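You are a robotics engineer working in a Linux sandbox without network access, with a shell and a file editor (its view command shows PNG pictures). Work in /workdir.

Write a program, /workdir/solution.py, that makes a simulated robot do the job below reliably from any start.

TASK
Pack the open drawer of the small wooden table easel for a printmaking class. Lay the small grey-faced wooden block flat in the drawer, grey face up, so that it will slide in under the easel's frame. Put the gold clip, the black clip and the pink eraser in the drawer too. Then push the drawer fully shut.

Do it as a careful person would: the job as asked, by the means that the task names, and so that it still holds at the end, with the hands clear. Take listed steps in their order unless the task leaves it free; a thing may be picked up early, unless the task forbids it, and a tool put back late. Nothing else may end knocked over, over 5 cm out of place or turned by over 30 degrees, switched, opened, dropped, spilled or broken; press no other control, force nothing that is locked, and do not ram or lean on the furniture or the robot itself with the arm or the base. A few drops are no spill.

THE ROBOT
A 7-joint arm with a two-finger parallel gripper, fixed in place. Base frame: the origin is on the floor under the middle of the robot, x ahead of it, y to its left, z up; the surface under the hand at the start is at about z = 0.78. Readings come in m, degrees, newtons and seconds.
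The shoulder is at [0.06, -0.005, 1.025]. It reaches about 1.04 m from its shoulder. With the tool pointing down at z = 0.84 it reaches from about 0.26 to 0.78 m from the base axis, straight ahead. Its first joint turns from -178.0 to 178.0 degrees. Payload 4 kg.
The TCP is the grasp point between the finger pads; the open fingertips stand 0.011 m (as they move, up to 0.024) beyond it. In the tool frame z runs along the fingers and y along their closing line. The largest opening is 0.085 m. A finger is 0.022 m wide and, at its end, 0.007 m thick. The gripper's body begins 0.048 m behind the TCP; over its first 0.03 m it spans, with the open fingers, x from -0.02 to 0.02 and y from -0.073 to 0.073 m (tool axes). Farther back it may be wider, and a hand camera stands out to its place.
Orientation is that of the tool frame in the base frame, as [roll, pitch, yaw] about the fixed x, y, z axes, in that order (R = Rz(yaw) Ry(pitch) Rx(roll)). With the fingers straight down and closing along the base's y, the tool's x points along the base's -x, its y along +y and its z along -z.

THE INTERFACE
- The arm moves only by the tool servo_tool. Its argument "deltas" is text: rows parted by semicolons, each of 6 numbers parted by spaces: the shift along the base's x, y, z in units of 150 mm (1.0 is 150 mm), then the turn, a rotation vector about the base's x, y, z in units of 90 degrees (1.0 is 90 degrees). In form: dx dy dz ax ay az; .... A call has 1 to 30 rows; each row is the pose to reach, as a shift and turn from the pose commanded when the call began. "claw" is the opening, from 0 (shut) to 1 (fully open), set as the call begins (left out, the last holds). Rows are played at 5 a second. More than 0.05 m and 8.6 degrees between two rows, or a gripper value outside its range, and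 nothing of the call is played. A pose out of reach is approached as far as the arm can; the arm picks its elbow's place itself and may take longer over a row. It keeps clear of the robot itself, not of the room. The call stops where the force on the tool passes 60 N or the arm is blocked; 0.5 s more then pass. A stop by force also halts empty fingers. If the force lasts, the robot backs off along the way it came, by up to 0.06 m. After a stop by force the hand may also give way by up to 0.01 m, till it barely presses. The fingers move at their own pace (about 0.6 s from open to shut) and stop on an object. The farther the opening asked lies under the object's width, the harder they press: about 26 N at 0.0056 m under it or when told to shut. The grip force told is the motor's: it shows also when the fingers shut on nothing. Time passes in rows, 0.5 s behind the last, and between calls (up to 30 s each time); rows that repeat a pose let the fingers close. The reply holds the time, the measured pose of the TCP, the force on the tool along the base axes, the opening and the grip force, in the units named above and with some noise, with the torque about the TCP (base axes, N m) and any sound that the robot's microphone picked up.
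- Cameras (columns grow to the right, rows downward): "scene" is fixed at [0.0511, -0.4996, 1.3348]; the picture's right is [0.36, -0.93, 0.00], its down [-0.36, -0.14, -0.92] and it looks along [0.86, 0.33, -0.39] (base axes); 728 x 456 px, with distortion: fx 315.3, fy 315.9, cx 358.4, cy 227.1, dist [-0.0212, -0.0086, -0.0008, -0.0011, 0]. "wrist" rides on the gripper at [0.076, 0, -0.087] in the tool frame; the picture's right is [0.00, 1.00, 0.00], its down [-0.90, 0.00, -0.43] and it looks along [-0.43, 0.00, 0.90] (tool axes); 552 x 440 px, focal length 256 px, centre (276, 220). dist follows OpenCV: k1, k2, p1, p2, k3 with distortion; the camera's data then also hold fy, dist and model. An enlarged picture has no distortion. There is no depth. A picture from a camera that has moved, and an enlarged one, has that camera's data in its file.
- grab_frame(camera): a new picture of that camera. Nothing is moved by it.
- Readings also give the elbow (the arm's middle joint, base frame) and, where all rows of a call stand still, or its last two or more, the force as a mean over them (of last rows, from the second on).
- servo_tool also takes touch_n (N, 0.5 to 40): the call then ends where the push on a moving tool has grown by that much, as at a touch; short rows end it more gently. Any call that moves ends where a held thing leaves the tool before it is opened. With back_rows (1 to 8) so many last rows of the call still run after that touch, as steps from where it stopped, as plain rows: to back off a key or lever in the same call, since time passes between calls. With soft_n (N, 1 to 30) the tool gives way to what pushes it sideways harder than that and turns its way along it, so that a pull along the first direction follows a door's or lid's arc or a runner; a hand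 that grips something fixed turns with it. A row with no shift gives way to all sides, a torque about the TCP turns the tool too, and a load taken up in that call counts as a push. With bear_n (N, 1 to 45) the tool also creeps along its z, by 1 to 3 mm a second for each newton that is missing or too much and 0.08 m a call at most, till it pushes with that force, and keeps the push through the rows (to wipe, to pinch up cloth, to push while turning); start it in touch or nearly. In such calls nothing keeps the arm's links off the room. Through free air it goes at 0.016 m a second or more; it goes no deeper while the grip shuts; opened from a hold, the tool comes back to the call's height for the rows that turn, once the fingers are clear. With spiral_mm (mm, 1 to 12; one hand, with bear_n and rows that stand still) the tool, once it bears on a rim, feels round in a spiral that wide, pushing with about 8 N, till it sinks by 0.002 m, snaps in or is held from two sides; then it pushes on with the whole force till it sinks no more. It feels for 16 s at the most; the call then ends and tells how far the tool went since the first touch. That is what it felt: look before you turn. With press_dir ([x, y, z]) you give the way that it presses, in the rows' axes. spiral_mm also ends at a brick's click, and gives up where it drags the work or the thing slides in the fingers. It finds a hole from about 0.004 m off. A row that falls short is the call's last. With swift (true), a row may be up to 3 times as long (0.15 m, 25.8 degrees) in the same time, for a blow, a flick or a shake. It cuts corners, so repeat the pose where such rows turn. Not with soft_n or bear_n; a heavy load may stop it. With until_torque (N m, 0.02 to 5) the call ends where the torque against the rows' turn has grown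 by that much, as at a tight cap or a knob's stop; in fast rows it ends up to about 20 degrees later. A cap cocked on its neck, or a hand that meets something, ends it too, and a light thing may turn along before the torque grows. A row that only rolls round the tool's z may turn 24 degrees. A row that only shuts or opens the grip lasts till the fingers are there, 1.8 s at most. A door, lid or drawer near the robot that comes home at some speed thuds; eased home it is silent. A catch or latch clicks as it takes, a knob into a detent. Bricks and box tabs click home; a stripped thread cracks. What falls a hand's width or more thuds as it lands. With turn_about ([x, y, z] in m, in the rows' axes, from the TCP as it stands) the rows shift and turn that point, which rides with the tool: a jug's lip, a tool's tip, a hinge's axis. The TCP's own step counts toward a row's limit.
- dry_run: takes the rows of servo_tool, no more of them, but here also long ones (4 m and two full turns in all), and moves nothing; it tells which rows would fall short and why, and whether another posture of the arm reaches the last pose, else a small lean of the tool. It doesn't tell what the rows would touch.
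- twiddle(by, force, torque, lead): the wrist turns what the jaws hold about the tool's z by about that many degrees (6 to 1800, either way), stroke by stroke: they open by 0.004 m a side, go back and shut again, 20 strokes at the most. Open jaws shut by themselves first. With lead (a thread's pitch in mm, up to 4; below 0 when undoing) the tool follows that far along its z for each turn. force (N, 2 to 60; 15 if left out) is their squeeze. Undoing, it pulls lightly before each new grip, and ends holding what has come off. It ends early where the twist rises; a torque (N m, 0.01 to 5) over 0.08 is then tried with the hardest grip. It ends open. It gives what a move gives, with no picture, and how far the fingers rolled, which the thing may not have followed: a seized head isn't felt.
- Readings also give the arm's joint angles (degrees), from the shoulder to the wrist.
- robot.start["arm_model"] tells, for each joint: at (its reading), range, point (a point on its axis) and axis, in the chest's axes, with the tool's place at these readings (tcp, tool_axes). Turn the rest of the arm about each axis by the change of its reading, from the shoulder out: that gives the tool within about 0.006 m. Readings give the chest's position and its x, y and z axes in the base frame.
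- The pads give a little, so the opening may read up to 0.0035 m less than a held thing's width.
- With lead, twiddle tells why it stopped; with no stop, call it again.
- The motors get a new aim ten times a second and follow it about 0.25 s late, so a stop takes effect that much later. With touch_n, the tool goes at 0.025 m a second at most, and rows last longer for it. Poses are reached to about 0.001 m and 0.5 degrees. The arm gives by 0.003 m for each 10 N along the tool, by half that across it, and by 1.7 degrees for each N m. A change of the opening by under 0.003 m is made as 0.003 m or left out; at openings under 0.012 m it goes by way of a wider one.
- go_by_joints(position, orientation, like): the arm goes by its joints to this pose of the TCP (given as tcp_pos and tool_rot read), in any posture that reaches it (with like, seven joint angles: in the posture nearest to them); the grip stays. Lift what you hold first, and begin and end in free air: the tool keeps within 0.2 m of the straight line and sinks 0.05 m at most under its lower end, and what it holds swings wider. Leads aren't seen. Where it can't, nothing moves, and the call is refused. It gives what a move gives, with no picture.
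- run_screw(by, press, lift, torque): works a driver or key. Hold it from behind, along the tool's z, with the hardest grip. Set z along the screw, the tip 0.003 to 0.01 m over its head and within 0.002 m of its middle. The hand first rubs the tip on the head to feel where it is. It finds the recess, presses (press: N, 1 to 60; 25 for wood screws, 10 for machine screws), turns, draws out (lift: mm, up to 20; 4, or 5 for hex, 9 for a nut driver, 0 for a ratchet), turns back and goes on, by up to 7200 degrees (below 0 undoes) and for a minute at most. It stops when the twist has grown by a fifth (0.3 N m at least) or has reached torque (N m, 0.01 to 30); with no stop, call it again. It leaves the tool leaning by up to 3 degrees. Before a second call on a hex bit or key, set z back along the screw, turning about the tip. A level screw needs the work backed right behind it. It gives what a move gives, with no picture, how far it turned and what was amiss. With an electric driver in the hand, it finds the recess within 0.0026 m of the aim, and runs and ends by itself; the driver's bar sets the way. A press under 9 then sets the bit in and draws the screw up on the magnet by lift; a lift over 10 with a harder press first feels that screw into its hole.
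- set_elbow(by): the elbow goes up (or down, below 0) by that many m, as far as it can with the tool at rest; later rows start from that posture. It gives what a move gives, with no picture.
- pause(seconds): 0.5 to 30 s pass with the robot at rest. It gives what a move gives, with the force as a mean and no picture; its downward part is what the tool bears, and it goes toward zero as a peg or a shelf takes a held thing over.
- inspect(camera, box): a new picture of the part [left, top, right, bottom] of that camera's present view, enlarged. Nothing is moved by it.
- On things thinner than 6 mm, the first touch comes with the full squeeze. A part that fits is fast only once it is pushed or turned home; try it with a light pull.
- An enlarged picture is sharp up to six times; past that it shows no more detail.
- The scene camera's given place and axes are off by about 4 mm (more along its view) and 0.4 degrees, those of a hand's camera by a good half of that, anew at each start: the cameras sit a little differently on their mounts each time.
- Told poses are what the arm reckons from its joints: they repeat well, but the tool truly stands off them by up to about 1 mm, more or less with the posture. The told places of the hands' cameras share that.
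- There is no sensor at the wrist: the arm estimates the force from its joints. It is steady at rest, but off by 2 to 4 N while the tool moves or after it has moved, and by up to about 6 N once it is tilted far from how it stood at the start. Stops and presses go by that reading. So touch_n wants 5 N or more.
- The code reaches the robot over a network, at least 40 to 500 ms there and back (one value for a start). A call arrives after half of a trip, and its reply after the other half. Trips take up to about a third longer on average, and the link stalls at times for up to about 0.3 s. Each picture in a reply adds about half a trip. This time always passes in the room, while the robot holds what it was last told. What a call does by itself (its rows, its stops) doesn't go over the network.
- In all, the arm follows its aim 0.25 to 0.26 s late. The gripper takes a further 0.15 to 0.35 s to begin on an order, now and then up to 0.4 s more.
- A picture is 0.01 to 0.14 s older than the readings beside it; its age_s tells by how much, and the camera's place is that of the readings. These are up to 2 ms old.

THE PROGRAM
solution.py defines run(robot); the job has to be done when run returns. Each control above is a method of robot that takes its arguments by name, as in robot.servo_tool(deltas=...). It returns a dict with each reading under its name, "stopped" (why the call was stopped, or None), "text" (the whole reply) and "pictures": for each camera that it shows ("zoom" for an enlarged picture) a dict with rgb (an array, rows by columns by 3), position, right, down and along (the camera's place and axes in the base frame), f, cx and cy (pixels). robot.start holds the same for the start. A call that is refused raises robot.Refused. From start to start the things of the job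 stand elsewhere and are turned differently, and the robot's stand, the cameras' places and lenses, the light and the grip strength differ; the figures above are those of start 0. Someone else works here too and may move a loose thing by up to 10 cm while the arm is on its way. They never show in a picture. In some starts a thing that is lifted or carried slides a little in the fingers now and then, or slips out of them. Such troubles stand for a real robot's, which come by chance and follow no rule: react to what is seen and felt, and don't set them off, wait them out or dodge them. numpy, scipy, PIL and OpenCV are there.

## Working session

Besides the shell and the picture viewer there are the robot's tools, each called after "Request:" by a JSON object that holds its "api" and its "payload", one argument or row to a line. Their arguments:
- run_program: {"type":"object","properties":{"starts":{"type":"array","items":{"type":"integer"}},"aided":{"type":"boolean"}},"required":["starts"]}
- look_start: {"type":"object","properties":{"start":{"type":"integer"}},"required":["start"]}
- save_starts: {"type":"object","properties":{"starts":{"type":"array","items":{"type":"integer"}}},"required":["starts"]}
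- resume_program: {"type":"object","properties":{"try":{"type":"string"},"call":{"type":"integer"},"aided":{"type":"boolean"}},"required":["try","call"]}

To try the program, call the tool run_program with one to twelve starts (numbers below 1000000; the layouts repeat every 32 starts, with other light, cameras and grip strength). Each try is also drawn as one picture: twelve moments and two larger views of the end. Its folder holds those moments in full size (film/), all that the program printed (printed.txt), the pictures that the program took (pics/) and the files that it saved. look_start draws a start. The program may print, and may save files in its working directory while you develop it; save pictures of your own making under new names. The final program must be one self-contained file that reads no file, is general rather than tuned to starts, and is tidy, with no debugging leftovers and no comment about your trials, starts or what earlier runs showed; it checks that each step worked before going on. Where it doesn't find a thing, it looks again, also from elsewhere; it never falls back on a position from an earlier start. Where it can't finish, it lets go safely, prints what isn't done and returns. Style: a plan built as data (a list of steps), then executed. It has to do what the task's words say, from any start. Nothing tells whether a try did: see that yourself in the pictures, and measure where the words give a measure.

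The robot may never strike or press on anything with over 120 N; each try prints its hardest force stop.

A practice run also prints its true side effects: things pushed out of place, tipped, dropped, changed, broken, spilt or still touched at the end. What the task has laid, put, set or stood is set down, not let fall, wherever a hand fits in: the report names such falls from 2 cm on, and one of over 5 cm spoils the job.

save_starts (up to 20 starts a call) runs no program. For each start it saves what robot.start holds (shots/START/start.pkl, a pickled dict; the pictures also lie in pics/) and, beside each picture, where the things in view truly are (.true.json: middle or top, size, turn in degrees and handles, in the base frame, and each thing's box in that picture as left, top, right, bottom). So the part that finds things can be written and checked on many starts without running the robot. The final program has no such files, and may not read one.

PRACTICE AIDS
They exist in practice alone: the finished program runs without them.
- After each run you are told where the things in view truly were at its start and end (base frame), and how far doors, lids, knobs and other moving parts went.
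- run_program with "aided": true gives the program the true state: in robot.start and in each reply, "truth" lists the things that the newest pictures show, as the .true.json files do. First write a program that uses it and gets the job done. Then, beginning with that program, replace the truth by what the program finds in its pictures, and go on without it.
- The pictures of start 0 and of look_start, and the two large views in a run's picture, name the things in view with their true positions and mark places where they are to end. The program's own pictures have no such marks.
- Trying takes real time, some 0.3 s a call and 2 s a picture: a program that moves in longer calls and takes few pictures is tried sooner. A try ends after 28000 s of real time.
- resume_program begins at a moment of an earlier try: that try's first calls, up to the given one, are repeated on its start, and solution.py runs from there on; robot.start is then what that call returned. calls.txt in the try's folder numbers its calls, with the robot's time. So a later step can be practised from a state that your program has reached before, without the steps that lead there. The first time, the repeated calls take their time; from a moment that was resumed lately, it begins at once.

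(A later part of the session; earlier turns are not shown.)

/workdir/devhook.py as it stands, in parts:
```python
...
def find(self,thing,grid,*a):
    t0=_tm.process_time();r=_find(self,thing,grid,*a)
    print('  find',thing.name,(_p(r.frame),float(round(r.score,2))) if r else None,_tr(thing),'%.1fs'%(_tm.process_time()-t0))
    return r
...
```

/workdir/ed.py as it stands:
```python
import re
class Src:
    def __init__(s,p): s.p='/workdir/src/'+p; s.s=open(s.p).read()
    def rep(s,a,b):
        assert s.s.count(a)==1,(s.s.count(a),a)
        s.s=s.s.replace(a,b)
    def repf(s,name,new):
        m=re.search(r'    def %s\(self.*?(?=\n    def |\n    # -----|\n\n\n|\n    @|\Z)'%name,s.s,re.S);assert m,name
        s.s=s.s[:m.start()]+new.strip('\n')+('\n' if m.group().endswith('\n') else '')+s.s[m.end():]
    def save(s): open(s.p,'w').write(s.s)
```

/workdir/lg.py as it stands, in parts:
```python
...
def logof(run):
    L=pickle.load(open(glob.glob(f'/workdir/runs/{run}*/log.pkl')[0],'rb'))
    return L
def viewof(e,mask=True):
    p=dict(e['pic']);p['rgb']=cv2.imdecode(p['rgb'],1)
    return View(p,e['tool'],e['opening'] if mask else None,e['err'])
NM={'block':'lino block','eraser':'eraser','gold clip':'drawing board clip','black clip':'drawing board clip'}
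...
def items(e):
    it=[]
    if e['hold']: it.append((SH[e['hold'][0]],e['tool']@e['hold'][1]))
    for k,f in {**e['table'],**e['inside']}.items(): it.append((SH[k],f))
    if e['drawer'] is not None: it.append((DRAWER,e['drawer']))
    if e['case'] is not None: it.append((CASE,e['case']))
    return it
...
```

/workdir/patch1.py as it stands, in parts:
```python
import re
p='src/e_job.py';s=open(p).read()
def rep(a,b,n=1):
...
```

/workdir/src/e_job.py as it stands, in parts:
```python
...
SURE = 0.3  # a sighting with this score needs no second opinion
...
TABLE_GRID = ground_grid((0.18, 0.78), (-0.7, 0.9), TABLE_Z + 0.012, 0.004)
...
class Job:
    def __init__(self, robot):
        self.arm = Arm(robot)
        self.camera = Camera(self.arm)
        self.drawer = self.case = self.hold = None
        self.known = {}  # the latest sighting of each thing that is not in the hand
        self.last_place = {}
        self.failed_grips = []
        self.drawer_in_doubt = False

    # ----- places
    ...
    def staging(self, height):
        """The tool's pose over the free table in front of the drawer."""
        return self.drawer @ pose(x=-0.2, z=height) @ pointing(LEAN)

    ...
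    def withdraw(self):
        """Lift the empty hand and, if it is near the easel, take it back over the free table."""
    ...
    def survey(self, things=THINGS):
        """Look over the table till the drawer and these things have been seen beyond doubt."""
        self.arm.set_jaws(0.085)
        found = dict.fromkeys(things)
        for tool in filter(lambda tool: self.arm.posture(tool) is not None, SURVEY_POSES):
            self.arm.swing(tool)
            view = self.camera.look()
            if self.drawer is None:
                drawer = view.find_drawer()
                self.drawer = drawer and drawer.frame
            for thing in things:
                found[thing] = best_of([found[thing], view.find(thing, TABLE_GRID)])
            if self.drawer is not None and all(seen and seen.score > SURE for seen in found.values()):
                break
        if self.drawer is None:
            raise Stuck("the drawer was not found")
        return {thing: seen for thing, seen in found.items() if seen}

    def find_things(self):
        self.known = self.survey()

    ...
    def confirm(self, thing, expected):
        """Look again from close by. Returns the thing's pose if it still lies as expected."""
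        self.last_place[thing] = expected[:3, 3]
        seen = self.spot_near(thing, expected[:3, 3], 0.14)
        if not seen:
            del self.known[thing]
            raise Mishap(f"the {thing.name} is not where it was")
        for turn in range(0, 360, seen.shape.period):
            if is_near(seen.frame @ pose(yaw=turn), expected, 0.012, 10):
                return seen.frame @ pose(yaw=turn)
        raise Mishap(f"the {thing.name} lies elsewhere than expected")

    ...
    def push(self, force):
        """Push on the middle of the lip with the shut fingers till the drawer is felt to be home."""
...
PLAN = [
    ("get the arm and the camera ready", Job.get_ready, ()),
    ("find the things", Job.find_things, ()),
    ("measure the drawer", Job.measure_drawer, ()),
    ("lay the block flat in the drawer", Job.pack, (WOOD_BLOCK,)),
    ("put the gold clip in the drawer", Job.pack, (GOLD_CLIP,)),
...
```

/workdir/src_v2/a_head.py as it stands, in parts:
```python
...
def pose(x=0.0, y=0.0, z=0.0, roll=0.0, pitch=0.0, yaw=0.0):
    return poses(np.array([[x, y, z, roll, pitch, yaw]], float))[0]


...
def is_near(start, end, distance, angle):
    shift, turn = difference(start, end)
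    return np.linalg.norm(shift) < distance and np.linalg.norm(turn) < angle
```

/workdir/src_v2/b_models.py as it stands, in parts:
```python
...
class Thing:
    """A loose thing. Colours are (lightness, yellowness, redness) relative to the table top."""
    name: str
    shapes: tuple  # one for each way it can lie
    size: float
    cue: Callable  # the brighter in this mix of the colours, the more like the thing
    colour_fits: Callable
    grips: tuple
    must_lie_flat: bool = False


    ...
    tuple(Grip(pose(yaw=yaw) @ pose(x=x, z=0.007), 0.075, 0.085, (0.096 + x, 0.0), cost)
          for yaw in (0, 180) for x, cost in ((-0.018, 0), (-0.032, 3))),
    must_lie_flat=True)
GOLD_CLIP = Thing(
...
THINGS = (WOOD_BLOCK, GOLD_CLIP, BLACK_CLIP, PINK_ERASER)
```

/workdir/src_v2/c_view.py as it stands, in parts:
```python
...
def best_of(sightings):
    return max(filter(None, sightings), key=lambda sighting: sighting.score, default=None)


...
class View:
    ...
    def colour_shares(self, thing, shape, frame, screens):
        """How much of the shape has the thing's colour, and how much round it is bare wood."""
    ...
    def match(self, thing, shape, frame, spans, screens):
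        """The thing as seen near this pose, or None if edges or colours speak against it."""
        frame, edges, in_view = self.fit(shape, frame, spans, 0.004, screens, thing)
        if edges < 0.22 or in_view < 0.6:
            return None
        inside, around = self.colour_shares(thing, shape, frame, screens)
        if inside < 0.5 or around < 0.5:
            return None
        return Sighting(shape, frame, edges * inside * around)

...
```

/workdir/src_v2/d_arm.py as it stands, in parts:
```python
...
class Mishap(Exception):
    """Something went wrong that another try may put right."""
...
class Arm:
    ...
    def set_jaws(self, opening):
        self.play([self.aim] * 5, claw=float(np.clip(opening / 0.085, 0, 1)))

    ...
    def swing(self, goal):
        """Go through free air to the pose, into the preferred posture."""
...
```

Request:
{"api": "run_program", "payload": {
  "starts": [35,36,37,38,41,42,43,44,45,47],
  "aided": true
}}

```text
start 35: the program ran to its end; ended at 71 s after 26 calls; force stops 0; side effects: none; picture: runs/012_start35/film.png
truly, at the start (base frame, m): lino block middle [0.335, -0.134, 0.789], turned -55.0 degrees; table easel drawer compartment top [0.805, -0.015, 0.791], turned -90.0 degrees; drawing board clip middle [0.385, 0.621, 0.785], turned 50.0 degrees; drawing board clip middle [0.37, 0.446, 0.785], turned -16.0 degrees; eraser middle [0.482, -0.141, 0.786], turned 107.0 degrees; table easel drawer middle [0.809, -0.015, 0.802], slid to 0.11 (shut 0.0, open 0.12)
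truly, at the end (base frame, m): lino block middle [0.335, -0.134, 0.789], turned -55.0 degrees; table easel drawer compartment top [0.805, -0.015, 0.791], turned -90.0 degrees; drawing board clip middle [0.385, 0.621, 0.785], turned 50.0 degrees; drawing board clip middle [0.37, 0.446, 0.785], turned -16.0 degrees; eraser middle [0.482, -0.141, 0.786], turned 107.0 degrees; table easel drawer middle [0.809, -0.015, 0.802], slid to 0.11 (shut 0.0, open 0.12); round brush middle [0.782, 0.211, 0.861], turned 145.0 degrees; sketchbook middle [0.709, -0.288, 0.818], turned -101.0 degrees; art book middle [0.704, -0.286, 0.803], turned -103.0 degrees; round brush middle [0.793, 0.202, 0.852], turned -169.0 degrees; round brush middle [0.8, 0.195, 0.855], turned -179.0 degrees; sketchbook middle [0.707, -0.286, 0.786], turned -101.0 degrees; round brush middle [0.783, 0.231, 0.859], turned 168.0 degrees; round brush middle [0.793, 0.239, 0.855], turned 160.0 degrees; round brush middle [0.823, 0.207, 0.854], turned 162.0 degrees; desk second upper drawer middle [0.435, -0.318, 0.717], slid to 0.0 (shut 0.0, open 0.336)
truly, parts that move: table easel drawer slides from 0 (shut) to 120 (open) mm: 110 at the start, 110 to 110 on the way, 110 at the end; board clip jaw turns from 0 (shut) to 28 (open) degrees: -0 at the start, -0 to -0 on the way, -0 at the end; board clip jaw turns from 0 (shut) to 28 (open) degrees: -0 at the start, -0 to -0 on the way, -0 at the end; desk first upper drawer slides from 0 (shut) to 336 (open) mm: 0 at the start, 0 to 0 on the way, 0 at the end; desk first lower drawer slides from 0 (shut) to 336 (open) mm: 0 at the start, 0 to 0 on the way, 0 at the end; board clip jaw turns from 0 (shut) to 28 (open) degrees: -0 at the start, -0 to -0 on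 the way, -0 at the end; desk second upper drawer slides from 0 (shut) to 336 (open) mm: 0 at the start, 0 to 0 on the way, 0 at the end; desk second lower drawer slides from 0 (shut) to 336 (open) mm: 0 at the start, 0 to 0 on the way, 0 at the end

start 36: the program ran to its end; ended at 73 s after 26 calls; force stops 0; side effects: none; picture: runs/012_start36/film.png
truly, at the start (base frame, m): lino block middle [0.449, 0.041, 0.789], turned 133.0 degrees; table easel drawer compartment top [0.855, -0.015, 0.791], turned -90.0 degrees; drawing board clip middle [0.567, 0.515, 0.785], turned -28.0 degrees; drawing board clip middle [0.547, 0.328, 0.785], turned -111.0 degrees; eraser middle [0.49, -0.293, 0.786], turned 94.0 degrees; table easel drawer middle [0.859, -0.015, 0.802], slid to 0.11 (shut 0.0, open 0.12)
truly, at the end (base frame, m): lino block middle [0.449, 0.041, 0.789], turned 133.0 degrees; table easel drawer compartment top [0.855, -0.015, 0.791], turned -90.0 degrees; drawing board clip middle [0.567, 0.515, 0.785], turned -28.0 degrees; drawing board clip middle [0.547, 0.328, 0.785], turned -111.0 degrees; eraser middle [0.49, -0.293, 0.786], turned 94.0 degrees; table easel drawer middle [0.859, -0.015, 0.802], slid to 0.11 (shut 0.0, open 0.12); sketchbook middle [0.759, -0.288, 0.818], turned -101.0 degrees; art book middle [0.754, -0.286, 0.803], turned -103.0 degrees; round brush middle [0.832, 0.211, 0.861], turned 145.0 degrees; round brush middle [0.843, 0.202, 0.852], turned -169.0 degrees; round brush middle [0.85, 0.195, 0.855], turned -179.0 degrees; sketchbook middle [0.757, -0.286, 0.786], turned -101.0 degrees; round brush middle [0.833, 0.231, 0.859], turned 168.0 degrees; board clip jaw middle [0.541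, 0.33, 0.791], turned to -0.0 degrees (shut 0.0, open 28.0); round brush middle [0.843, 0.239, 0.855], turned 160.0 degrees; desk second upper drawer middle [0.485, -0.319, 0.717], slid to 0.0 (shut 0.0, open 0.336)
truly, parts that move: table easel drawer slides from 0 (shut) to 120 (open) mm: 110 at the start, 110 to 110 on the way, 110 at the end; board clip jaw turns from 0 (shut) to 28 (open) degrees: -0 at the start, -0 to -0 on the way, -0 at the end; board clip jaw turns from 0 (shut) to 28 (open) degrees: -0 at the start, -0 to -0 on the way, -0 at the end; board clip jaw turns from 0 (shut) to 28 (open) degrees: -0 at the start, -0 to -0 on the way, -0 at the end; desk first upper drawer slides from 0 (shut) to 336 (open) mm: 0 at the start, 0 to 0 on the way, 0 at the end; desk second upper drawer slides from 0 (shut) to 336 (open) mm: 0 at the start, 0 to 0 on the way, 0 at the end; desk second lower drawer slides from 0 (shut) to 336 (open) mm: 0 at the start, 0 to 0 on the way, 0 at the end; pochade box clasp turns from 0 (shut) to 90 (open) degrees: -0 at the start, -0 to -0 on the way, -0 at the end

start 37: the program ran to its end; ended at 75 s after 26 calls; force stops 0; side effects: none; picture: runs/012_start37/film.png
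truly, at the start (base frame, m): lino block middle [0.396, 0.019, 0.789], turned -87.0 degrees; table easel drawer compartment top [0.805, 0.035, 0.791], turned -90.0 degrees; drawing board clip middle [0.296, 0.458, 0.785], turned 95.0 degrees; drawing board clip middle [0.603, 0.486, 0.785], turned 51.0 degrees; eraser middle [0.45, -0.123, 0.786], turned -131.0 degrees; table easel drawer middle [0.809, 0.035, 0.802], slid to 0.11 (shut 0.0, open 0.12); sketchbook middle [0.709, -0.238, 0.818], turned -101.0 degrees; art book middle [0.704, -0.236, 0.803], turned -103.0 degrees; desk second upper drawer middle [0.435, -0.268, 0.717], slid to 0.0 (shut 0.0, open 0.336); sketchbook middle [0.707, -0.236, 0.786], turned -101.0 degrees; pochade box clasp middle [0.797, -0.401, 0.845], turned to -0.0 degrees (shut 0.0, open 90.0); desk second lower drawer middle [0.435, -0.268, 0.652], slid to 0.0 (shut 0.0, open 0.336)
truly, at the end (base frame, m): lino block middle [0.396, 0.019, 0.789], turned -87.0 degrees; table easel drawer compartment top [0.805, 0.035, 0.791], turned -90.0 degrees; drawing board clip middle [0.296, 0.458, 0.785], turned 95.0 degrees; drawing board clip middle [0.603, 0.486, 0.785], turned 51.0 degrees; eraser middle [0.45, -0.123, 0.786], turned -131.0 degrees; table easel drawer middle [0.809, 0.035, 0.802], slid to 0.11 (shut 0.0, open 0.12); sketchbook middle [0.709, -0.238, 0.818], turned -101.0 degrees; round brush middle [0.782, 0.261, 0.861], turned 145.0 degrees; art book middle [0.704, -0.236, 0.803], turned -103.0 degrees; round brush middle [0.794, 0.252, 0.852], turned -169.0 degrees; round brush middle [0.8, 0.245, 0.855], turned -179.0 degrees; sketchbook middle [0.707, -0.236, 0.786], turned -101.0 degrees; round brush middle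 [0.783, 0.281, 0.859], turned 168.0 degrees; round brush middle [0.793, 0.289, 0.855], turned 160.0 degrees; round brush middle [0.823, 0.257, 0.854], turned 162.0 degrees; desk second upper drawer middle [0.435, -0.268, 0.717], slid to 0.0 (shut 0.0, open 0.336)
truly, parts that move: table easel drawer slides from 0 (shut) to 120 (open) mm: 110 at the start, 110 to 110 on the way, 110 at the end; desk second upper drawer slides from 0 (shut) to 336 (open) mm: 0 at the start, 0 to 0 on the way, 0 at the end; pochade box clasp turns from 0 (shut) to 90 (open) degrees: -0 at the start, -0 to -0 on the way, -0 at the end; desk second lower drawer slides from 0 (shut) to 336 (open) mm: 0 at the start, 0 to 0 on the way, 0 at the end; board clip jaw turns from 0 (shut) to 28 (open) degrees: -0 at the start, -0 to -0 on the way, -0 at the end; board clip jaw turns from 0 (shut) to 28 (open) degrees: -0 at the start, -0 to -0 on the way, -0 at the end; desk first upper drawer slides from 0 (shut) to 336 (open) mm: 0 at the start, 0 to 0 on the way, 0 at the end; desk first lower drawer slides from 0 (shut) to 336 (open) mm: 0 at the start, 0 to 0 on the way, 0 at the end

start 38: the program ran to its end; ended at 78 s after 26 calls; force stops 0; side effects: none; picture: runs/012_start38/film.png
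truly, at the start (base frame, m): lino block middle [0.301, 0.109, 0.789], turned -108.0 degrees; table easel drawer compartment top [0.805, -0.015, 0.791], turned -90.0 degrees; drawing board clip middle [0.468, 0.724, 0.785], turned -36.0 degrees; drawing board clip middle [0.405, 0.161, 0.785], turned 14.0 degrees; eraser middle [0.494, -0.277, 0.786], turned 34.0 degrees; table easel drawer middle [0.809, -0.015, 0.802], slid to 0.11 (shut 0.0, open 0.12); sketchbook middle [0.709, -0.288, 0.818], turned -101.0 degrees; desk second upper drawer middle [0.435, -0.318, 0.717], slid to 0.0 (shut 0.0, open 0.336); art book middle [0.704, -0.286, 0.803], turned -103.0 degrees; sketchbook middle [0.707, -0.285, 0.786], turned -101.0 degrees; desk second lower drawer middle [0.435, -0.318, 0.652], slid to 0.0 (shut 0.0, open 0.336)
truly, at the end (base frame, m): lino block middle [0.301, 0.109, 0.789], turned -108.0 degrees; table easel drawer compartment top [0.805, -0.015, 0.791], turned -90.0 degrees; drawing board clip middle [0.468, 0.724, 0.785], turned -36.0 degrees; drawing board clip middle [0.405, 0.161, 0.785], turned 14.0 degrees; eraser middle [0.494, -0.277, 0.786], turned 34.0 degrees; table easel drawer middle [0.809, -0.015, 0.802], slid to 0.11 (shut 0.0, open 0.12); board clip jaw middle [0.406, 0.155, 0.791], turned to -0.0 degrees (shut 0.0, open 28.0); round brush middle [0.782, 0.211, 0.861], turned 145.0 degrees; sketchbook middle [0.709, -0.288, 0.818], turned -101.0 degrees; art book middle [0.704, -0.286, 0.803], turned -103.0 degrees; round brush middle [0.793, 0.202, 0.852], turned -169.0 degrees; round brush middle [0.8, 0.196, 0.855], turned -179.0 degrees; sketchbook middle [0.707, -0.285, 0.786], turned -101.0 degrees; round brush middle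 [0.783, 0.231, 0.859], turned 168.0 degrees; round brush middle [0.793, 0.239, 0.855], turned 160.0 degrees; round brush middle [0.822, 0.207, 0.854], turned 162.0 degrees
truly, parts that move: table easel drawer slides from 0 (shut) to 120 (open) mm: 110 at the start, 110 to 110 on the way, 110 at the end; desk second upper drawer slides from 0 (shut) to 336 (open) mm: 0 at the start, 0 to 0 on the way, 0 at the end; desk second lower drawer slides from 0 (shut) to 336 (open) mm: 0 at the start, 0 to 0 on the way, 0 at the end; board clip jaw turns from 0 (shut) to 28 (open) degrees: -0 at the start, -0 to -0 on the way, -0 at the end; desk first upper drawer slides from 0 (shut) to 336 (open) mm: 0 at the start, 0 to 0 on the way, 0 at the end; board clip jaw turns from 0 (shut) to 28 (open) degrees: -0 at the start, -0 to -0 on the way, -0 at the end; board clip jaw turns from 0 (shut) to 28 (open) degrees: -0 at the start, -0 to -0 on the way, -0 at the end; desk first lower drawer slides from 0 (shut) to 336 (open) mm: 0 at the start, 0 to 0 on the way, 0 at the end

start 41: the program ran to its end; ended at 69 s after 26 calls; force stops 0; side effects: none; picture: runs/012_start41/film.png
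truly, at the start (base frame, m): lino block middle [0.51, 0.075, 0.789], turned 65.0 degrees; table easel drawer compartment top [0.855, -0.065, 0.791], turned -90.0 degrees; drawing board clip middle [0.478, 0.376, 0.785], turned -171.0 degrees; drawing board clip middle [0.585, 0.218, 0.785], turned 71.0 degrees; eraser middle [0.364, -0.259, 0.786], turned 156.0 degrees; table easel drawer middle [0.859, -0.065, 0.802], slid to 0.11 (shut 0.0, open 0.12); desk second upper drawer middle [0.485, -0.369, 0.717], slid to 0.0 (shut 0.0, open 0.336)
truly, at the end (base frame, m): lino block middle [0.51, 0.075, 0.789], turned 65.0 degrees; table easel drawer compartment top [0.855, -0.065, 0.791], turned -90.0 degrees; drawing board clip middle [0.478, 0.376, 0.785], turned -171.0 degrees; drawing board clip middle [0.585, 0.218, 0.785], turned 71.0 degrees; eraser middle [0.364, -0.259, 0.786], turned 156.0 degrees; table easel drawer middle [0.859, -0.065, 0.802], slid to 0.11 (shut 0.0, open 0.12); board clip jaw middle [0.591, 0.216, 0.791], turned to -0.0 degrees (shut 0.0, open 28.0); sketchbook middle [0.759, -0.338, 0.818], turned -101.0 degrees; art book middle [0.754, -0.336, 0.803], turned -103.0 degrees; round brush middle [0.832, 0.161, 0.861], turned 145.0 degrees; sketchbook middle [0.757, -0.336, 0.786], turned -101.0 degrees; round brush middle [0.843, 0.152, 0.852], turned -169.0 degrees; round brush middle [0.85, 0.145, 0.855], turned -179.0 degrees; round brush middle [0.833, 0.181, 0.859], turned 168.0 degrees; desk second upper drawer middle [0.485, -0.369, 0.717], slid to 0.0 (shut 0.0, open 0.336); round brush middle [0.843, 0.189, 0.855], turned 160.0 degrees
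truly, parts that move: table easel drawer slides from 0 (shut) to 120 (open) mm: 110 at the start, 110 to 110 on the way, 110 at the end; desk second upper drawer slides from 0 (shut) to 336 (open) mm: 0 at the start, 0 to 0 on the way, 0 at the end; board clip jaw turns from 0 (shut) to 28 (open) degrees: -0 at the start, -0 to -0 on the way, -0 at the end; board clip jaw turns from 0 (shut) to 28 (open) degrees: -0 at the start, -0 to -0 on the way, -0 at the end; desk first upper drawer slides from 0 (shut) to 336 (open) mm: 0 at the start, 0 to 0 on the way, 0 at the end; board clip jaw turns from 0 (shut) to 28 (open) degrees: -0 at the start, -0 to -0 on the way, -0 at the end; desk first lower drawer slides from 0 (shut) to 336 (open) mm: 0 at the start, 0 to 0 on the way, 0 at the end; desk second lower drawer slides from 0 (shut) to 336 (open) mm: 0 at the start, 0 to 0 on the way, 0 at the end

start 42: the program ran to its end; ended at 72 s after 26 calls; force stops 0; side effects: none; picture: runs/012_start42/film.png
truly, at the start (base frame, m): lino block middle [0.343, 0.051, 0.789], turned 84.0 degrees; table easel drawer compartment top [0.805, -0.015, 0.791], turned -90.0 degrees; drawing board clip middle [0.539, 0.317, 0.785], turned 164.0 degrees; eraser middle [0.424, -0.367, 0.786], turned 172.0 degrees; table easel drawer middle [0.809, -0.015, 0.802], slid to 0.11 (shut 0.0, open 0.12); board clip jaw middle [0.435, 0.398, 0.791], turned to -0.0 degrees (shut 0.0, open 28.0); board clip jaw middle [0.541, 0.323, 0.791], turned to -0.0 degrees (shut 0.0, open 28.0); desk first upper drawer middle [0.436, 0.39, 0.717], slid to 0.0 (shut 0.0, open 0.336); round brush middle [0.783, 0.231, 0.859], turned 168.0 degrees; round brush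 middle [0.782, 0.211, 0.861], turned 145.0 degrees; desk first lower drawer middle [0.436, 0.39, 0.652], slid to 0.0 (shut 0.0, open 0.336)
truly, at the end (base frame, m): lino block middle [0.343, 0.051, 0.789], turned 84.0 degrees; table easel drawer compartment top [0.805, -0.015, 0.791], turned -90.0 degrees; drawing board clip middle [0.539, 0.317, 0.785], turned 164.0 degrees; eraser middle [0.424, -0.367, 0.786], turned 172.0 degrees; table easel drawer middle [0.809, -0.015, 0.802], slid to 0.11 (shut 0.0, open 0.12); round brush middle [0.782, 0.211, 0.861], turned 145.0 degrees; sketchbook middle [0.709, -0.288, 0.818], turned -101.0 degrees; art book middle [0.704, -0.286, 0.803], turned -103.0 degrees; round brush middle [0.793, 0.202, 0.852], turned -169.0 degrees; round brush middle [0.8, 0.195, 0.855], turned -179.0 degrees; sketchbook middle [0.707, -0.286, 0.786], turned -101.0 degrees; round brush middle [0.783, 0.231, 0.859], turned 168.0 degrees; board clip jaw middle [0.541, 0.323, 0.791], turned to -0.0 degrees (shut 0.0, open 28.0); round brush middle [0.823, 0.207, 0.854], turned 162.0 degrees; desk second upper drawer middle [0.435, -0.318, 0.717], slid to 0.0 (shut 0.0, open 0.336); brush cup middle [0.805, 0.22, 0.826], turned 180.0 degrees
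truly, parts that move: table easel drawer slides from 0 (shut) to 120 (open) mm: 110 at the start, 110 to 110 on the way, 110 at the end; board clip jaw turns from 0 (shut) to 28 (open) degrees: -0 at the start, -0 to -0 on the way, -0 at the end; board clip jaw turns from 0 (shut) to 28 (open) degrees: -0 at the start, -0 to -0 on the way, -0 at the end; desk first upper drawer slides from 0 (shut) to 336 (open) mm: 0 at the start, 0 to 0 on the way, 0 at the end; desk first lower drawer slides from 0 (shut) to 336 (open) mm: 0 at the start, 0 to 0 on the way, 0 at the end; board clip jaw turns from 0 (shut) to 28 (open) degrees: -0 at the start, -0 to -0 on the way, -0 at the end; desk second upper drawer slides from 0 (shut) to 336 (open) mm: 0 at the start, 0 to 0 on the way, 0 at the end; desk second lower drawer slides from 0 (shut) to 336 (open) mm: 0 at the start, 0 to 0 on the way, 0 at the end

start 43: the program ran to its end; ended at 79 s after 29 calls; force stops 0; side effects: none; picture: runs/012_start43/film.png
truly, at the start (base frame, m): lino block middle [0.531, 0.078, 0.789], turned -59.0 degrees; table easel drawer compartment top [0.855, 0.035, 0.791], turned -90.0 degrees; drawing board clip middle [0.451, 0.466, 0.785], turned -42.0 degrees; drawing board clip middle [0.453, 0.185, 0.785], turned 81.0 degrees; eraser middle [0.518, -0.217, 0.786], turned 152.0 degrees; table easel drawer middle [0.859, 0.035, 0.802], slid to 0.11 (shut 0.0, open 0.12); desk second upper drawer middle [0.485, -0.269, 0.717], slid to 0.0 (shut 0.0, open 0.336); sketchbook middle [0.759, -0.238, 0.818], turned -101.0 degrees; art book middle [0.754, -0.236, 0.803], turned -103.0 degrees
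truly, at the end (base frame, m): lino block middle [0.531, 0.078, 0.789], turned -59.0 degrees; table easel drawer compartment top [0.855, 0.035, 0.791], turned -90.0 degrees; drawing board clip middle [0.451, 0.466, 0.785], turned -42.0 degrees; drawing board clip middle [0.453, 0.185, 0.785], turned 81.0 degrees; eraser middle [0.518, -0.217, 0.786], turned 152.0 degrees; table easel drawer middle [0.859, 0.035, 0.802], slid to 0.11 (shut 0.0, open 0.12); board clip jaw middle [0.459, 0.184, 0.791], turned to -0.0 degrees (shut 0.0, open 28.0); sketchbook middle [0.759, -0.238, 0.818], turned -101.0 degrees; round brush middle [0.832, 0.261, 0.861], turned 145.0 degrees; art book middle [0.754, -0.236, 0.803], turned -103.0 degrees; round brush middle [0.844, 0.252, 0.852], turned -169.0 degrees; round brush middle [0.85, 0.245, 0.855], turned -179.0 degrees; sketchbook middle [0.757, -0.236, 0.786], turned -101.0 degrees; desk second upper drawer middle [0.485, -0.269, 0.717], slid to 0.0 (shut 0.0, open 0.336); brush cup middle [0.855, 0.27, 0.826], turned 180.0 degrees; canvas panel middle [0.949, 0.047, 1.041], turned -90.0 degrees
truly, parts that move: table easel drawer slides from 0 (shut) to 120 (open) mm: 110 at the start, 110 to 110 on the way, 110 at the end; desk second upper drawer slides from 0 (shut) to 336 (open) mm: 0 at the start, 0 to 0 on the way, 0 at the end; board clip jaw turns from 0 (shut) to 28 (open) degrees: -0 at the start, -0 to -0 on the way, -0 at the end; board clip jaw turns from 0 (shut) to 28 (open) degrees: -0 at the start, -0 to -0 on the way, -0 at the end; desk first upper drawer slides from 0 (shut) to 336 (open) mm: 0 at the start, 0 to 0 on the way, 0 at the end; board clip jaw turns from 0 (shut) to 28 (open) degrees: -0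 at the start, -0 to -0 on the way, -0 at the end; desk second lower drawer slides from 0 (shut) to 336 (open) mm: 0 at the start, 0 to 0 on the way, 0 at the end; pochade box clasp turns from 0 (shut) to 90 (open) degrees: -0 at the start, -0 to -0 on the way, -0 at the end

start 44: the program ran to its end; ended at 81 s after 26 calls; force stops 0; side effects: none; picture: runs/012_start44/film.png
truly, at the start (base frame, m): lino block middle [0.666, -0.067, 0.789], turned 36.0 degrees; table easel drawer compartment top [0.855, -0.065, 0.791], turned -90.0 degrees; drawing board clip middle [0.542, 0.429, 0.785], turned 115.0 degrees; eraser middle [0.401, -0.349, 0.786], turned 123.0 degrees; table easel drawer middle [0.859, -0.065, 0.802], slid to 0.11 (shut 0.0, open 0.12); desk second upper drawer middle [0.485, -0.368, 0.717], slid to 0.0 (shut 0.0, open 0.336)
truly, at the end (base frame, m): lino block middle [0.666, -0.067, 0.789], turned 36.0 degrees; table easel drawer compartment top [0.855, -0.065, 0.791], turned -90.0 degrees; drawing board clip middle [0.542, 0.429, 0.785], turned 115.0 degrees; eraser middle [0.401, -0.349, 0.786], turned 123.0 degrees; table easel drawer middle [0.859, -0.065, 0.802], slid to 0.11 (shut 0.0, open 0.12); sketchbook middle [0.759, -0.338, 0.818], turned -101.0 degrees; art book middle [0.754, -0.336, 0.803], turned -103.0 degrees; round brush middle [0.85, 0.146, 0.855], turned -179.0 degrees; sketchbook middle [0.757, -0.335, 0.786], turned -101.0 degrees; desk second upper drawer middle [0.485, -0.368, 0.717], slid to 0.0 (shut 0.0, open 0.336); brush cup middle [0.855, 0.17, 0.826], turned -180.0 degrees; canvas panel middle [0.949, -0.053, 1.041], turned -90.0 degrees; round brush middle [0.878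, 0.172, 0.858], turned 133.0 degrees; table easel middle [0.964, -0.065, 0.99], turned -90.0 degrees; round brush middle [0.872, 0.188, 0.861], turned 153.0 degrees; desk second lower drawer middle [0.485, -0.368, 0.652], slid to 0.0 (shut 0.0, open 0.336)
truly, parts that move: table easel drawer slides from 0 (shut) to 120 (open) mm: 110 at the start, 110 to 110 on the way, 110 at the end; desk second upper drawer slides from 0 (shut) to 336 (open) mm: 0 at the start, 0 to 0 on the way, 0 at the end; board clip jaw turns from 0 (shut) to 28 (open) degrees: -0 at the start, -0 to -0 on the way, -0 at the end; board clip jaw turns from 0 (shut) to 28 (open) degrees: -0 at the start, -0 to -0 on the way, -0 at the end; board clip jaw turns from 0 (shut) to 28 (open) degrees: -0 at the start, -0 to -0 on the way, -0 at the end; desk first upper drawer slides from 0 (shut) to 336 (open) mm: 0 at the start, 0 to 0 on the way, 0 at the end; desk first lower drawer slides from 0 (shut) to 336 (open) mm: 0 at the start, 0 to 0 on the way, 0 at the end; desk second lower drawer slides from 0 (shut) to 336 (open) mm: 0 at the start, 0 to 0 on the way, 0 at the end

start 45: the program ran to its end; ended at 69 s after 26 calls; force stops 0; side effects: none; picture: runs/012_start45/film.png
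truly, at the start (base frame, m): lino block middle [0.321, -0.101, 0.789], turned 14.0 degrees; table easel drawer compartment top [0.805, 0.035, 0.791], turned -90.0 degrees; drawing board clip middle [0.531, 0.542, 0.785], turned -111.0 degrees; drawing board clip middle [0.435, 0.239, 0.785], turned -22.0 degrees; eraser middle [0.482, 0.015, 0.786], turned -138.0 degrees; table easel drawer middle [0.809, 0.035, 0.802], slid to 0.11 (shut 0.0, open 0.12); sketchbook middle [0.709, -0.238, 0.818], turned -101.0 degrees; art book middle [0.704, -0.236, 0.803], turned -103.0 degrees; desk second upper drawer middle [0.435, -0.268, 0.717], slid to 0.0 (shut 0.0, open 0.336); sketchbook middle [0.707, -0.236, 0.786], turned -101.0 degrees; desk second lower drawer middle [0.435, -0.268, 0.652], slid to 0.0 (shut 0.0, open 0.336); pochade box clasp middle [0.797, -0.401, 0.845], turned to -0.0 degrees (shut 0.0, open 90.0)
truly, at the end (base frame, m): lino block middle [0.321, -0.101, 0.789], turned 14.0 degrees; table easel drawer compartment top [0.805, 0.035, 0.791], turned -90.0 degrees; drawing board clip middle [0.531, 0.542, 0.785], turned -111.0 degrees; drawing board clip middle [0.435, 0.239, 0.785], turned -22.0 degrees; eraser middle [0.482, 0.015, 0.786], turned -138.0 degrees; table easel drawer middle [0.809, 0.035, 0.802], slid to 0.11 (shut 0.0, open 0.12); board clip jaw middle [0.433, 0.234, 0.791], turned to -0.0 degrees (shut 0.0, open 28.0); sketchbook middle [0.709, -0.238, 0.818], turned -101.0 degrees; round brush middle [0.782, 0.261, 0.861], turned 145.0 degrees; art book middle [0.704, -0.236, 0.803], turned -103.0 degrees; round brush middle [0.8, 0.245, 0.855], turned -179.0 degrees; sketchbook middle [0.707, -0.236, 0.786], turned -101.0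 degrees; round brush middle [0.783, 0.281, 0.859], turned 168.0 degrees; round brush middle [0.793, 0.289, 0.855], turned 160.0 degrees; round brush middle [0.823, 0.257, 0.854], turned 162.0 degrees; desk second upper drawer middle [0.435, -0.268, 0.717], slid to 0.0 (shut 0.0, open 0.336)
truly, parts that move: table easel drawer slides from 0 (shut) to 120 (open) mm: 110 at the start, 110 to 110 on the way, 110 at the end; desk second upper drawer slides from 0 (shut) to 336 (open) mm: 0 at the start, 0 to 0 on the way, 0 at the end; desk second lower drawer slides from 0 (shut) to 336 (open) mm: 0 at the start, 0 to 0 on the way, 0 at the end; pochade box clasp turns from 0 (shut) to 90 (open) degrees: -0 at the start, -0 to -0 on the way, -0 at the end; board clip jaw turns from 0 (shut) to 28 (open) degrees: -0 at the start, -0 to -0 on the way, -0 at the end; board clip jaw turns from 0 (shut) to 28 (open) degrees: -0 at the start, -0 to -0 on the way, -0 at the end; board clip jaw turns from 0 (shut) to 28 (open) degrees: -0 at the start, -0 to -0 on the way, -0 at the end; desk first upper drawer slides from 0 (shut) to 336 (open) mm: 0 at the start, 0 to 0 on the way, 0 at the end

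start 47: the program ran to its end; ended at 71 s after 26 calls; force stops 0; side effects: none; picture: runs/012_start47/film.png
truly, at the start (base frame, m): lino block middle [0.619, 0.089, 0.789], turned -68.0 degrees; table easel drawer compartment top [0.805, -0.015, 0.791], turned -90.0 degrees; drawing board clip middle [0.409, 0.714, 0.785], turned -25.0 degrees; drawing board clip middle [0.383, 0.521, 0.785], turned -59.0 degrees; eraser middle [0.39, -0.315, 0.786], turned -42.0 degrees; table easel drawer middle [0.809, -0.015, 0.802], slid to 0.11 (shut 0.0, open 0.12); round brush middle [0.782, 0.211, 0.861], turned 145.0 degrees; round brush middle [0.783, 0.231, 0.859], turned 168.0 degrees; round brush middle [0.793, 0.202, 0.852], turned -169.0 degrees; round brush middle [0.8, 0.195, 0.855], turned -179.0 degrees; round brush middle [0.793, 0.239, 0.855], turned 160.0 degrees; round brush middle [0.807, 0.24, 0.851], turned 169.0 degrees; round brush middle [0.823, 0.207, 0.854], turned 162.0 degrees; round brush middle [0.822, 0.238, 0.861], turned 153.0 degrees
truly, at the end (base frame, m): lino block middle [0.619, 0.089, 0.789], turned -68.0 degrees; table easel drawer compartment top [0.805, -0.015, 0.791], turned -90.0 degrees; drawing board clip middle [0.409, 0.714, 0.785], turned -25.0 degrees; drawing board clip middle [0.383, 0.521, 0.785], turned -59.0 degrees; eraser middle [0.39, -0.315, 0.786], turned -42.0 degrees; table easel drawer middle [0.809, -0.015, 0.802], slid to 0.11 (shut 0.0, open 0.12); round brush middle [0.782, 0.211, 0.861], turned 145.0 degrees; sketchbook middle [0.709, -0.288, 0.818], turned -101.0 degrees; art book middle [0.704, -0.286, 0.803], turned -103.0 degrees; round brush middle [0.793,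 0.202, 0.852], turned -169.0 degrees; round brush middle [0.8, 0.195, 0.855], turned -179.0 degrees; sketchbook middle [0.707, -0.286, 0.786], turned -101.0 degrees; round brush middle [0.783, 0.231, 0.859], turned 168.0 degrees; round brush middle [0.823, 0.207, 0.854], turned 162.0 degrees; desk second upper drawer middle [0.435, -0.318, 0.717], slid to 0.0 (shut 0.0, open 0.336); brush cup middle [0.805, 0.22, 0.826], turned 180.0 degrees
truly, parts that move: table easel drawer slides from 0 (shut) to 120 (open) mm: 110 at the start, 110 to 110 on the way, 110 at the end; board clip jaw turns from 0 (shut) to 28 (open) degrees: -0 at the start, -0 to -0 on the way, -0 at the end; desk first upper drawer slides from 0 (shut) to 336 (open) mm: 0 at the start, 0 to 0 on the way, 0 at the end; board clip jaw turns from 0 (shut) to 28 (open) degrees: -0 at the start, -0 to -0 on the way, -0 at the end; desk first lower drawer slides from 0 (shut) to 336 (open) mm: 0 at the start, 0 to 0 on the way, 0 at the end; board clip jaw turns from 0 (shut) to 28 (open) degrees: -0 at the start, -0 to -0 on the way, -0 at the end; desk second upper drawer slides from 0 (shut) to 336 (open) mm: 0 at the start, 0 to 0 on the way, 0 at the end; desk second lower drawer slides from 0 (shut) to 336 (open) mm: 0 at the start, 0 to 0 on the way, 0 at the end
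```

```bash
cd /workdir && cat > t12.py <<'EOF'
from lg import *
TH={t.name:t for t in THINGS}
rows=[]
for run in sorted(glob.glob('runs/012_*')):
    L=logof(os.path.basename(run));fin={}
    for e in L: 
        if e['who']=='survey': fin.update(e['fresh'])
    for k,e in enumerate(L):
        if e['who']!='survey': continue
        v=viewof(e)
        for n,t in TH.items():
            s=v.find(t,TABLE_GRID)
            if not s: continue
            cands=[o for o in e['truth'] if o['name']==NM[n]]
            d=min([np.linalg.norm(s.frame[:2,3]-o['centre'][:2]) for o in cands]+[9])
            ins,ar=v.colour_shares(t,s.shape,s.frame,())
            rows.append((run[-2:],k,n,d,s.score,s.score/ins/ar,ins,ar,*s.frame[:2,3]))
pickle.dump(rows,open('t12.pkl','wb'))
for n in TH:
    T=np.array([r[4:8] for r in rows if r[2]==n and r[3]<.012]);print(n,len(T),'true pct 0,10,50',np.percentile(T,[0,10,50],axis=0).round(2).tolist())
    print('  best per run',[round(max([r[4] for r in rows if r[2]==n and r[3]<.012 and r[0]==u]+[0]),2) for u in sorted({r[0] for r in rows})])
    F=sorted([r for r in rows if r[2]==n and r[3]>=.012],key=lambda r:-r[4]);print('  false',len(F))
    for r in F[:6]: print('     ',r[:2],np.round(r[3:],2))
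EOF
python3 t12.py; grep -h "Done: measure\|Stopped" runs/012_*/log.txt | sort | uniq -c; grep -c REFUSED runs/012_*/log.txt
```

```text
block 38 true pct 0,10,50 [[0.27, 0.34, 0.56, 0.68], [0.3, 0.39, 0.72, 0.99], [0.35, 0.44, 0.82, 1.0]]
  best per run [np.float64(0.41), np.float64(0.38), np.float64(0.46), np.float64(0.33), np.float64(0.4), np.float64(0.33), np.float64(0.41), np.float64(0.42), np.float64(0.48), np.float64(0.32)]
  false 23
      ('45', 1) [ 0.53  0.23  0.31  0.82  0.88  0.8  -0.33]
      ('37', 6) [ 0.3   0.2   0.34  0.77  0.77  0.64 -0.15]
      ('44', 5) [ 0.3   0.18  0.41  0.86  0.51  0.68 -0.36]
      ('35', 2) [0.86 0.17 0.26 0.64 1.   0.8  0.59]
      ('38', 2) [0.69 0.16 0.24 0.67 1.   0.8  0.59]
      ('47', 3) [0.17 0.16 0.32 0.58 0.87 0.77 0.15]
gold clip 37 true pct 0,10,50 [[0.25, 0.3, 0.8, 0.98], [0.28, 0.33, 0.82, 1.0], [0.35, 0.41, 0.87, 1.0]]
  best per run [np.float64(0.39), np.float64(0.35), np.float64(0.37), np.float64(0.35), np.float64(0.43), np.float64(0.36), np.float64(0.66), np.float64(0.48), np.float64(0.56), np.float64(0.44)]
  false 5
      ('45', 6) [ 0.92  0.21  0.26  0.81  1.    0.75 -0.62]
      ('45', 5) [ 0.76  0.2   0.36  0.58  0.99  0.76 -0.45]
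      ('42', 5) [ 1.05  0.14  0.23  0.61  1.    0.75 -0.71]
      ('41', 1) [0.02 0.14 0.27 0.51 1.   0.49 0.37]
      ('43', 6) [ 0.72  0.11  0.23  0.5   0.95  0.8  -0.44]
black clip 45 true pct 0,10,50 [[0.25, 0.33, 0.69, 0.97], [0.28, 0.36, 0.75, 1.0], [0.36, 0.42, 0.84, 1.0]]
  best per run [np.float64(0.48), np.float64(0.46), np.float64(0.3), np.float64(0.47), np.float64(0.33), np.float64(0.44), np.float64(0.46), np.float64(0.36), np.float64(0.52), np.float64(0.48)]
  false 25
      ('42', 3) [0.13 0.52 0.58 0.91 1.   0.44 0.4 ]
      ('43', 6) [ 0.39  0.32  0.51  0.92  0.67  0.69 -0.12]
      ('47', 6) [ 0.75  0.24  0.46  0.96  0.53  0.64 -0.18]
      ('37', 3) [0.23 0.23 0.39 0.8  0.73 0.78 0.34]
      ('35', 7) [0.33 0.22 0.42 0.88 0.61 0.7  0.48]
      ('43', 9) [0.31 0.22 0.52 0.8  0.53 0.75 0.53]
eraser 40 true pct 0,10,50 [[0.18, 0.31, 0.57, 0.97], [0.34, 0.41, 0.78, 1.0], [0.39, 0.47, 0.84, 1.0]]
  best per run [np.float64(0.42), np.float64(0.44), np.float64(0.4), np.float64(0.47), np.float64(0.39), np.float64(0.49), np.float64(0.39), np.float64(0.42), np.float64(0.48), np.float64(0.5)]
  false 9
      ('42', 9) [1.04 0.2  0.57 0.52 0.68 0.75 0.62]
      ('45', 9) [0.69 0.15 0.44 0.53 0.64 0.74 0.66]
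      ('44', 2) [0.75 0.14 0.27 0.76 0.71 0.75 0.32]
      ('38', 8) [0.67 0.13 0.25 0.75 0.71 0.69 0.36]
      ('44', 8) [0.99 0.12 0.37 0.5  0.66 0.78 0.56]
      ('37', 9) [0.84 0.12 0.44 0.5  0.53 0.74 0.66]
     10 Done: measure the drawer
runs/012_start35/log.txt:0
runs/012_start36/log.txt:0
runs/012_start37/log.txt:0
runs/012_start38/log.txt:0
runs/012_start41/log.txt:0
runs/012_start42/log.txt:0
runs/012_start43/log.txt:1
runs/012_start44/log.txt:0
runs/012_start45/log.txt:0
runs/012_start47/log.txt:0
```

```bash
cd /workdir && python3 - <<'EOF'
from ed import *
e=Src('c_view.py');e.rep("edges * inside * around)","edges * inside * around ** 2)");e.save()
e=Src('b_models.py');e.rep("    must_lie_flat: bool = False\n","");e.rep("(-0.032, 3))),\n    must_lie_flat=True)","(-0.032, 3))))");e.save()
e=Src('e_job.py')
e.rep('''                found[thing] = best_of([found[thing], view.find(thing, TABLE_GRID)])
''','''                seen = view.find(thing, TABLE_GRID)
                if seen and (seen.score > SURE or not self.was_disproved(thing, seen)):
                    found[thing] = best_of([found[thing], seen])
''')
e.rep('''    def find_things(self):''','''    def was_disproved(self, thing, seen):
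        return any(other is thing and is_near(frame, seen.frame, 0.03, 181) for other, frame in self.disproved)

    def find_things(self):''')
e.rep('''        self.failed_grips = []
''','''        self.failed_grips = []
        self.disproved = []  # sightings that a closer look did not bear out
''')
e.rep('''            del self.known[thing]
            raise Mishap(f"the {thing.name} is not''','''            self.disproved.append((thing, self.known.pop(thing).frame))
            raise Mishap(f"the {thing.name} is not''')
e.save()
EOF
cat > x_a.py <<'EOF'
# provoke: drawer pushed in (first fully, later half), and one forced drag per thing
def shove(self,amount):
    self.arm.swing(self.staging(0.12));d=self.drawer;c=self.case
    self.case=d@pose(x=amount);self.push(14.0);self.drawer,self.case=d,c;self.drawer_in_doubt=True
    self.arm.set_jaws(0.085);self.withdraw()
PLAN.insert(3,('shove',shove,(0.11,)));PLAN.insert(6,('shove',shove,(0.04,)))
_cg=Job.choose_grasp;_done=set()
def cg(self,thing):
    if thing not in _done: _done.add(thing); print('forced drag'); return None
    return _cg(self,thing)
Job.choose_grasp=cg
EOF
./build.sh dev x_a.py
```

```text
(no output)
```

Request:
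{"api": "run_program", "payload": {
  "starts": [38,44],
  "aided": true
}}

```text
start 38: the program ran to its end; ended at 150 s after 50 calls; force stops 0; side effects: none; picture: runs/013_start38/film.png
truly, at the start (base frame, m): lino block middle [0.301, 0.109, 0.789], turned -108.0 degrees; table easel drawer compartment top [0.805, -0.015, 0.791], turned -90.0 degrees; drawing board clip middle [0.468, 0.724, 0.785], turned -36.0 degrees; drawing board clip middle [0.405, 0.161, 0.785], turned 14.0 degrees; eraser middle [0.494, -0.277, 0.786], turned 34.0 degrees; table easel drawer middle [0.809, -0.015, 0.802], slid to 0.11 (shut 0.0, open 0.12); sketchbook middle [0.709, -0.288, 0.818], turned -101.0 degrees; desk second upper drawer middle [0.435, -0.318, 0.717], slid to 0.0 (shut 0.0, open 0.336); art book middle [0.704, -0.286, 0.803], turned -103.0 degrees; sketchbook middle [0.707, -0.285, 0.786], turned -101.0 degrees; desk second lower drawer middle [0.435, -0.318, 0.652], slid to 0.0 (shut 0.0, open 0.336)
truly, at the end (base frame, m): lino block middle [0.301, 0.109, 0.789], turned -108.0 degrees; table easel drawer compartment top [0.811, -0.015, 0.791], turned -90.0 degrees; drawing board clip middle [0.468, 0.724, 0.785], turned -36.0 degrees; drawing board clip middle [0.405, 0.161, 0.785], turned 14.0 degrees; eraser middle [0.494, -0.277, 0.786], turned 34.0 degrees; table easel drawer middle [0.815, -0.015, 0.802], slid to 0.1037 (shut 0.0, open 0.12); board clip jaw middle [0.406, 0.155, 0.791], turned to -0.0 degrees (shut 0.0, open 28.0); round brush middle [0.782, 0.211, 0.861], turned 145.0 degrees; sketchbook middle [0.709, -0.288, 0.818], turned -101.0 degrees; art book middle [0.704, -0.286, 0.803], turned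 -103.0 degrees; round brush middle [0.793, 0.202, 0.852], turned -169.0 degrees; round brush middle [0.8, 0.196, 0.855], turned -179.0 degrees; sketchbook middle [0.707, -0.285, 0.786], turned -101.0 degrees; round brush middle [0.783, 0.231, 0.859], turned 168.0 degrees; round brush middle [0.793, 0.239, 0.855], turned 159.0 degrees; round brush middle [0.822, 0.207, 0.854], turned 162.0 degrees
truly, parts that move: table easel drawer slides from 0 (shut) to 120 (open) mm: 110 at the start, -0 to 110 on the way, 103.7 at the end; desk second upper drawer slides from 0 (shut) to 336 (open) mm: 0 at the start, 0 to 0 on the way, 0 at the end; desk second lower drawer slides from 0 (shut) to 336 (open) mm: 0 at the start, 0 to 0 on the way, 0 at the end; board clip jaw turns from 0 (shut) to 28 (open) degrees: -0 at the start, -0 to -0 on the way, -0 at the end; desk first upper drawer slides from 0 (shut) to 336 (open) mm: 0 at the start, 0 to 0 on the way, 0 at the end; board clip jaw turns from 0 (shut) to 28 (open) degrees: -0 at the start, -0 to -0 on the way, -0 at the end; board clip jaw turns from 0 (shut) to 28 (open) degrees: -0 at the start, -0 to -0 on the way, -0 at the end; desk first lower drawer slides from 0 (shut) to 336 (open) mm: 0 at the start, 0 to 0 on the way, 0 at the end
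forced drag
Stopped: the block cannot be reached. Not done: lay the block flat in the drawer; put the gold clip in the dra

start 44: the program ran to its end; ended at 67 s after 22 calls; force stops 0; side effects: none; picture: runs/013_start44/film.png
truly, at the start (base frame, m): lino block middle [0.666, -0.067, 0.789], turned 36.0 degrees; table easel drawer compartment top [0.855, -0.065, 0.791], turned -90.0 degrees; drawing board clip middle [0.542, 0.429, 0.785], turned 115.0 degrees; eraser middle [0.401, -0.349, 0.786], turned 123.0 degrees; table easel drawer middle [0.859, -0.065, 0.802], slid to 0.11 (shut 0.0, open 0.12); desk second upper drawer middle [0.485, -0.368, 0.717], slid to 0.0 (shut 0.0, open 0.336)
truly, at the end (base frame, m): lino block middle [0.666, -0.068, 0.789], turned 36.0 degrees; table easel drawer compartment top [0.855, -0.065, 0.791], turned -90.0 degrees; drawing board clip middle [0.542, 0.429, 0.785], turned 115.0 degrees; eraser middle [0.401, -0.349, 0.786], turned 123.0 degrees; table easel drawer middle [0.859, -0.065, 0.802], slid to 0.11 (shut 0.0, open 0.12); sketchbook middle [0.759, -0.338, 0.818], turned -101.0 degrees; art book middle [0.754, -0.336, 0.803], turned -103.0 degrees; round brush middle [0.832, 0.161, 0.861], turned 145.0 degrees; round brush middle [0.843, 0.152, 0.852], turned -169.0 degrees; round brush middle [0.85, 0.146, 0.855], turned -179.0 degrees; sketchbook middle [0.757, -0.335, 0.786], turned -101.0 degrees; round brush middle [0.833, 0.181, 0.859], turned 168.0 degrees; desk second upper drawer middle [0.485, -0.368, 0.717], slid to 0.0 (shut 0.0, open 0.336); round brush middle [0.843, 0.189, 0.855], turned 160.0 degrees; round brush middle [0.872, 0.157, 0.854], turned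 162.0 degrees; brush cup middle [0.855, 0.17, 0.826], turned -180.0 degrees
truly, parts that move: table easel drawer slides from 0 (shut) to 120 (open) mm: 110 at the start, 110 to 110 on the way, 110 at the end; desk second upper drawer slides from 0 (shut) to 336 (open) mm: 0 at the start, 0 to 0 on the way, 0 at the end; board clip jaw turns from 0 (shut) to 28 (open) degrees: -0 at the start, -0 to -0 on the way, -0 at the end; board clip jaw turns from 0 (shut) to 28 (open) degrees: -0 at the start, -0 to -0 on the way, -0 at the end; board clip jaw turns from 0 (shut) to 28 (open) degrees: -0 at the start, -0 to -0 on the way, -0 at the end; desk first upper drawer slides from 0 (shut) to 336 (open) mm: 0 at the start, 0 to 0 on the way, 0 at the end; desk first lower drawer slides from 0 (shut) to 336 (open) mm: 0 at the start, 0 to 0 on the way, 0 at the end
Stopped: the fingers did not get to the drawer's front. Not done: shove; lay the block flat in the drawer; put
```

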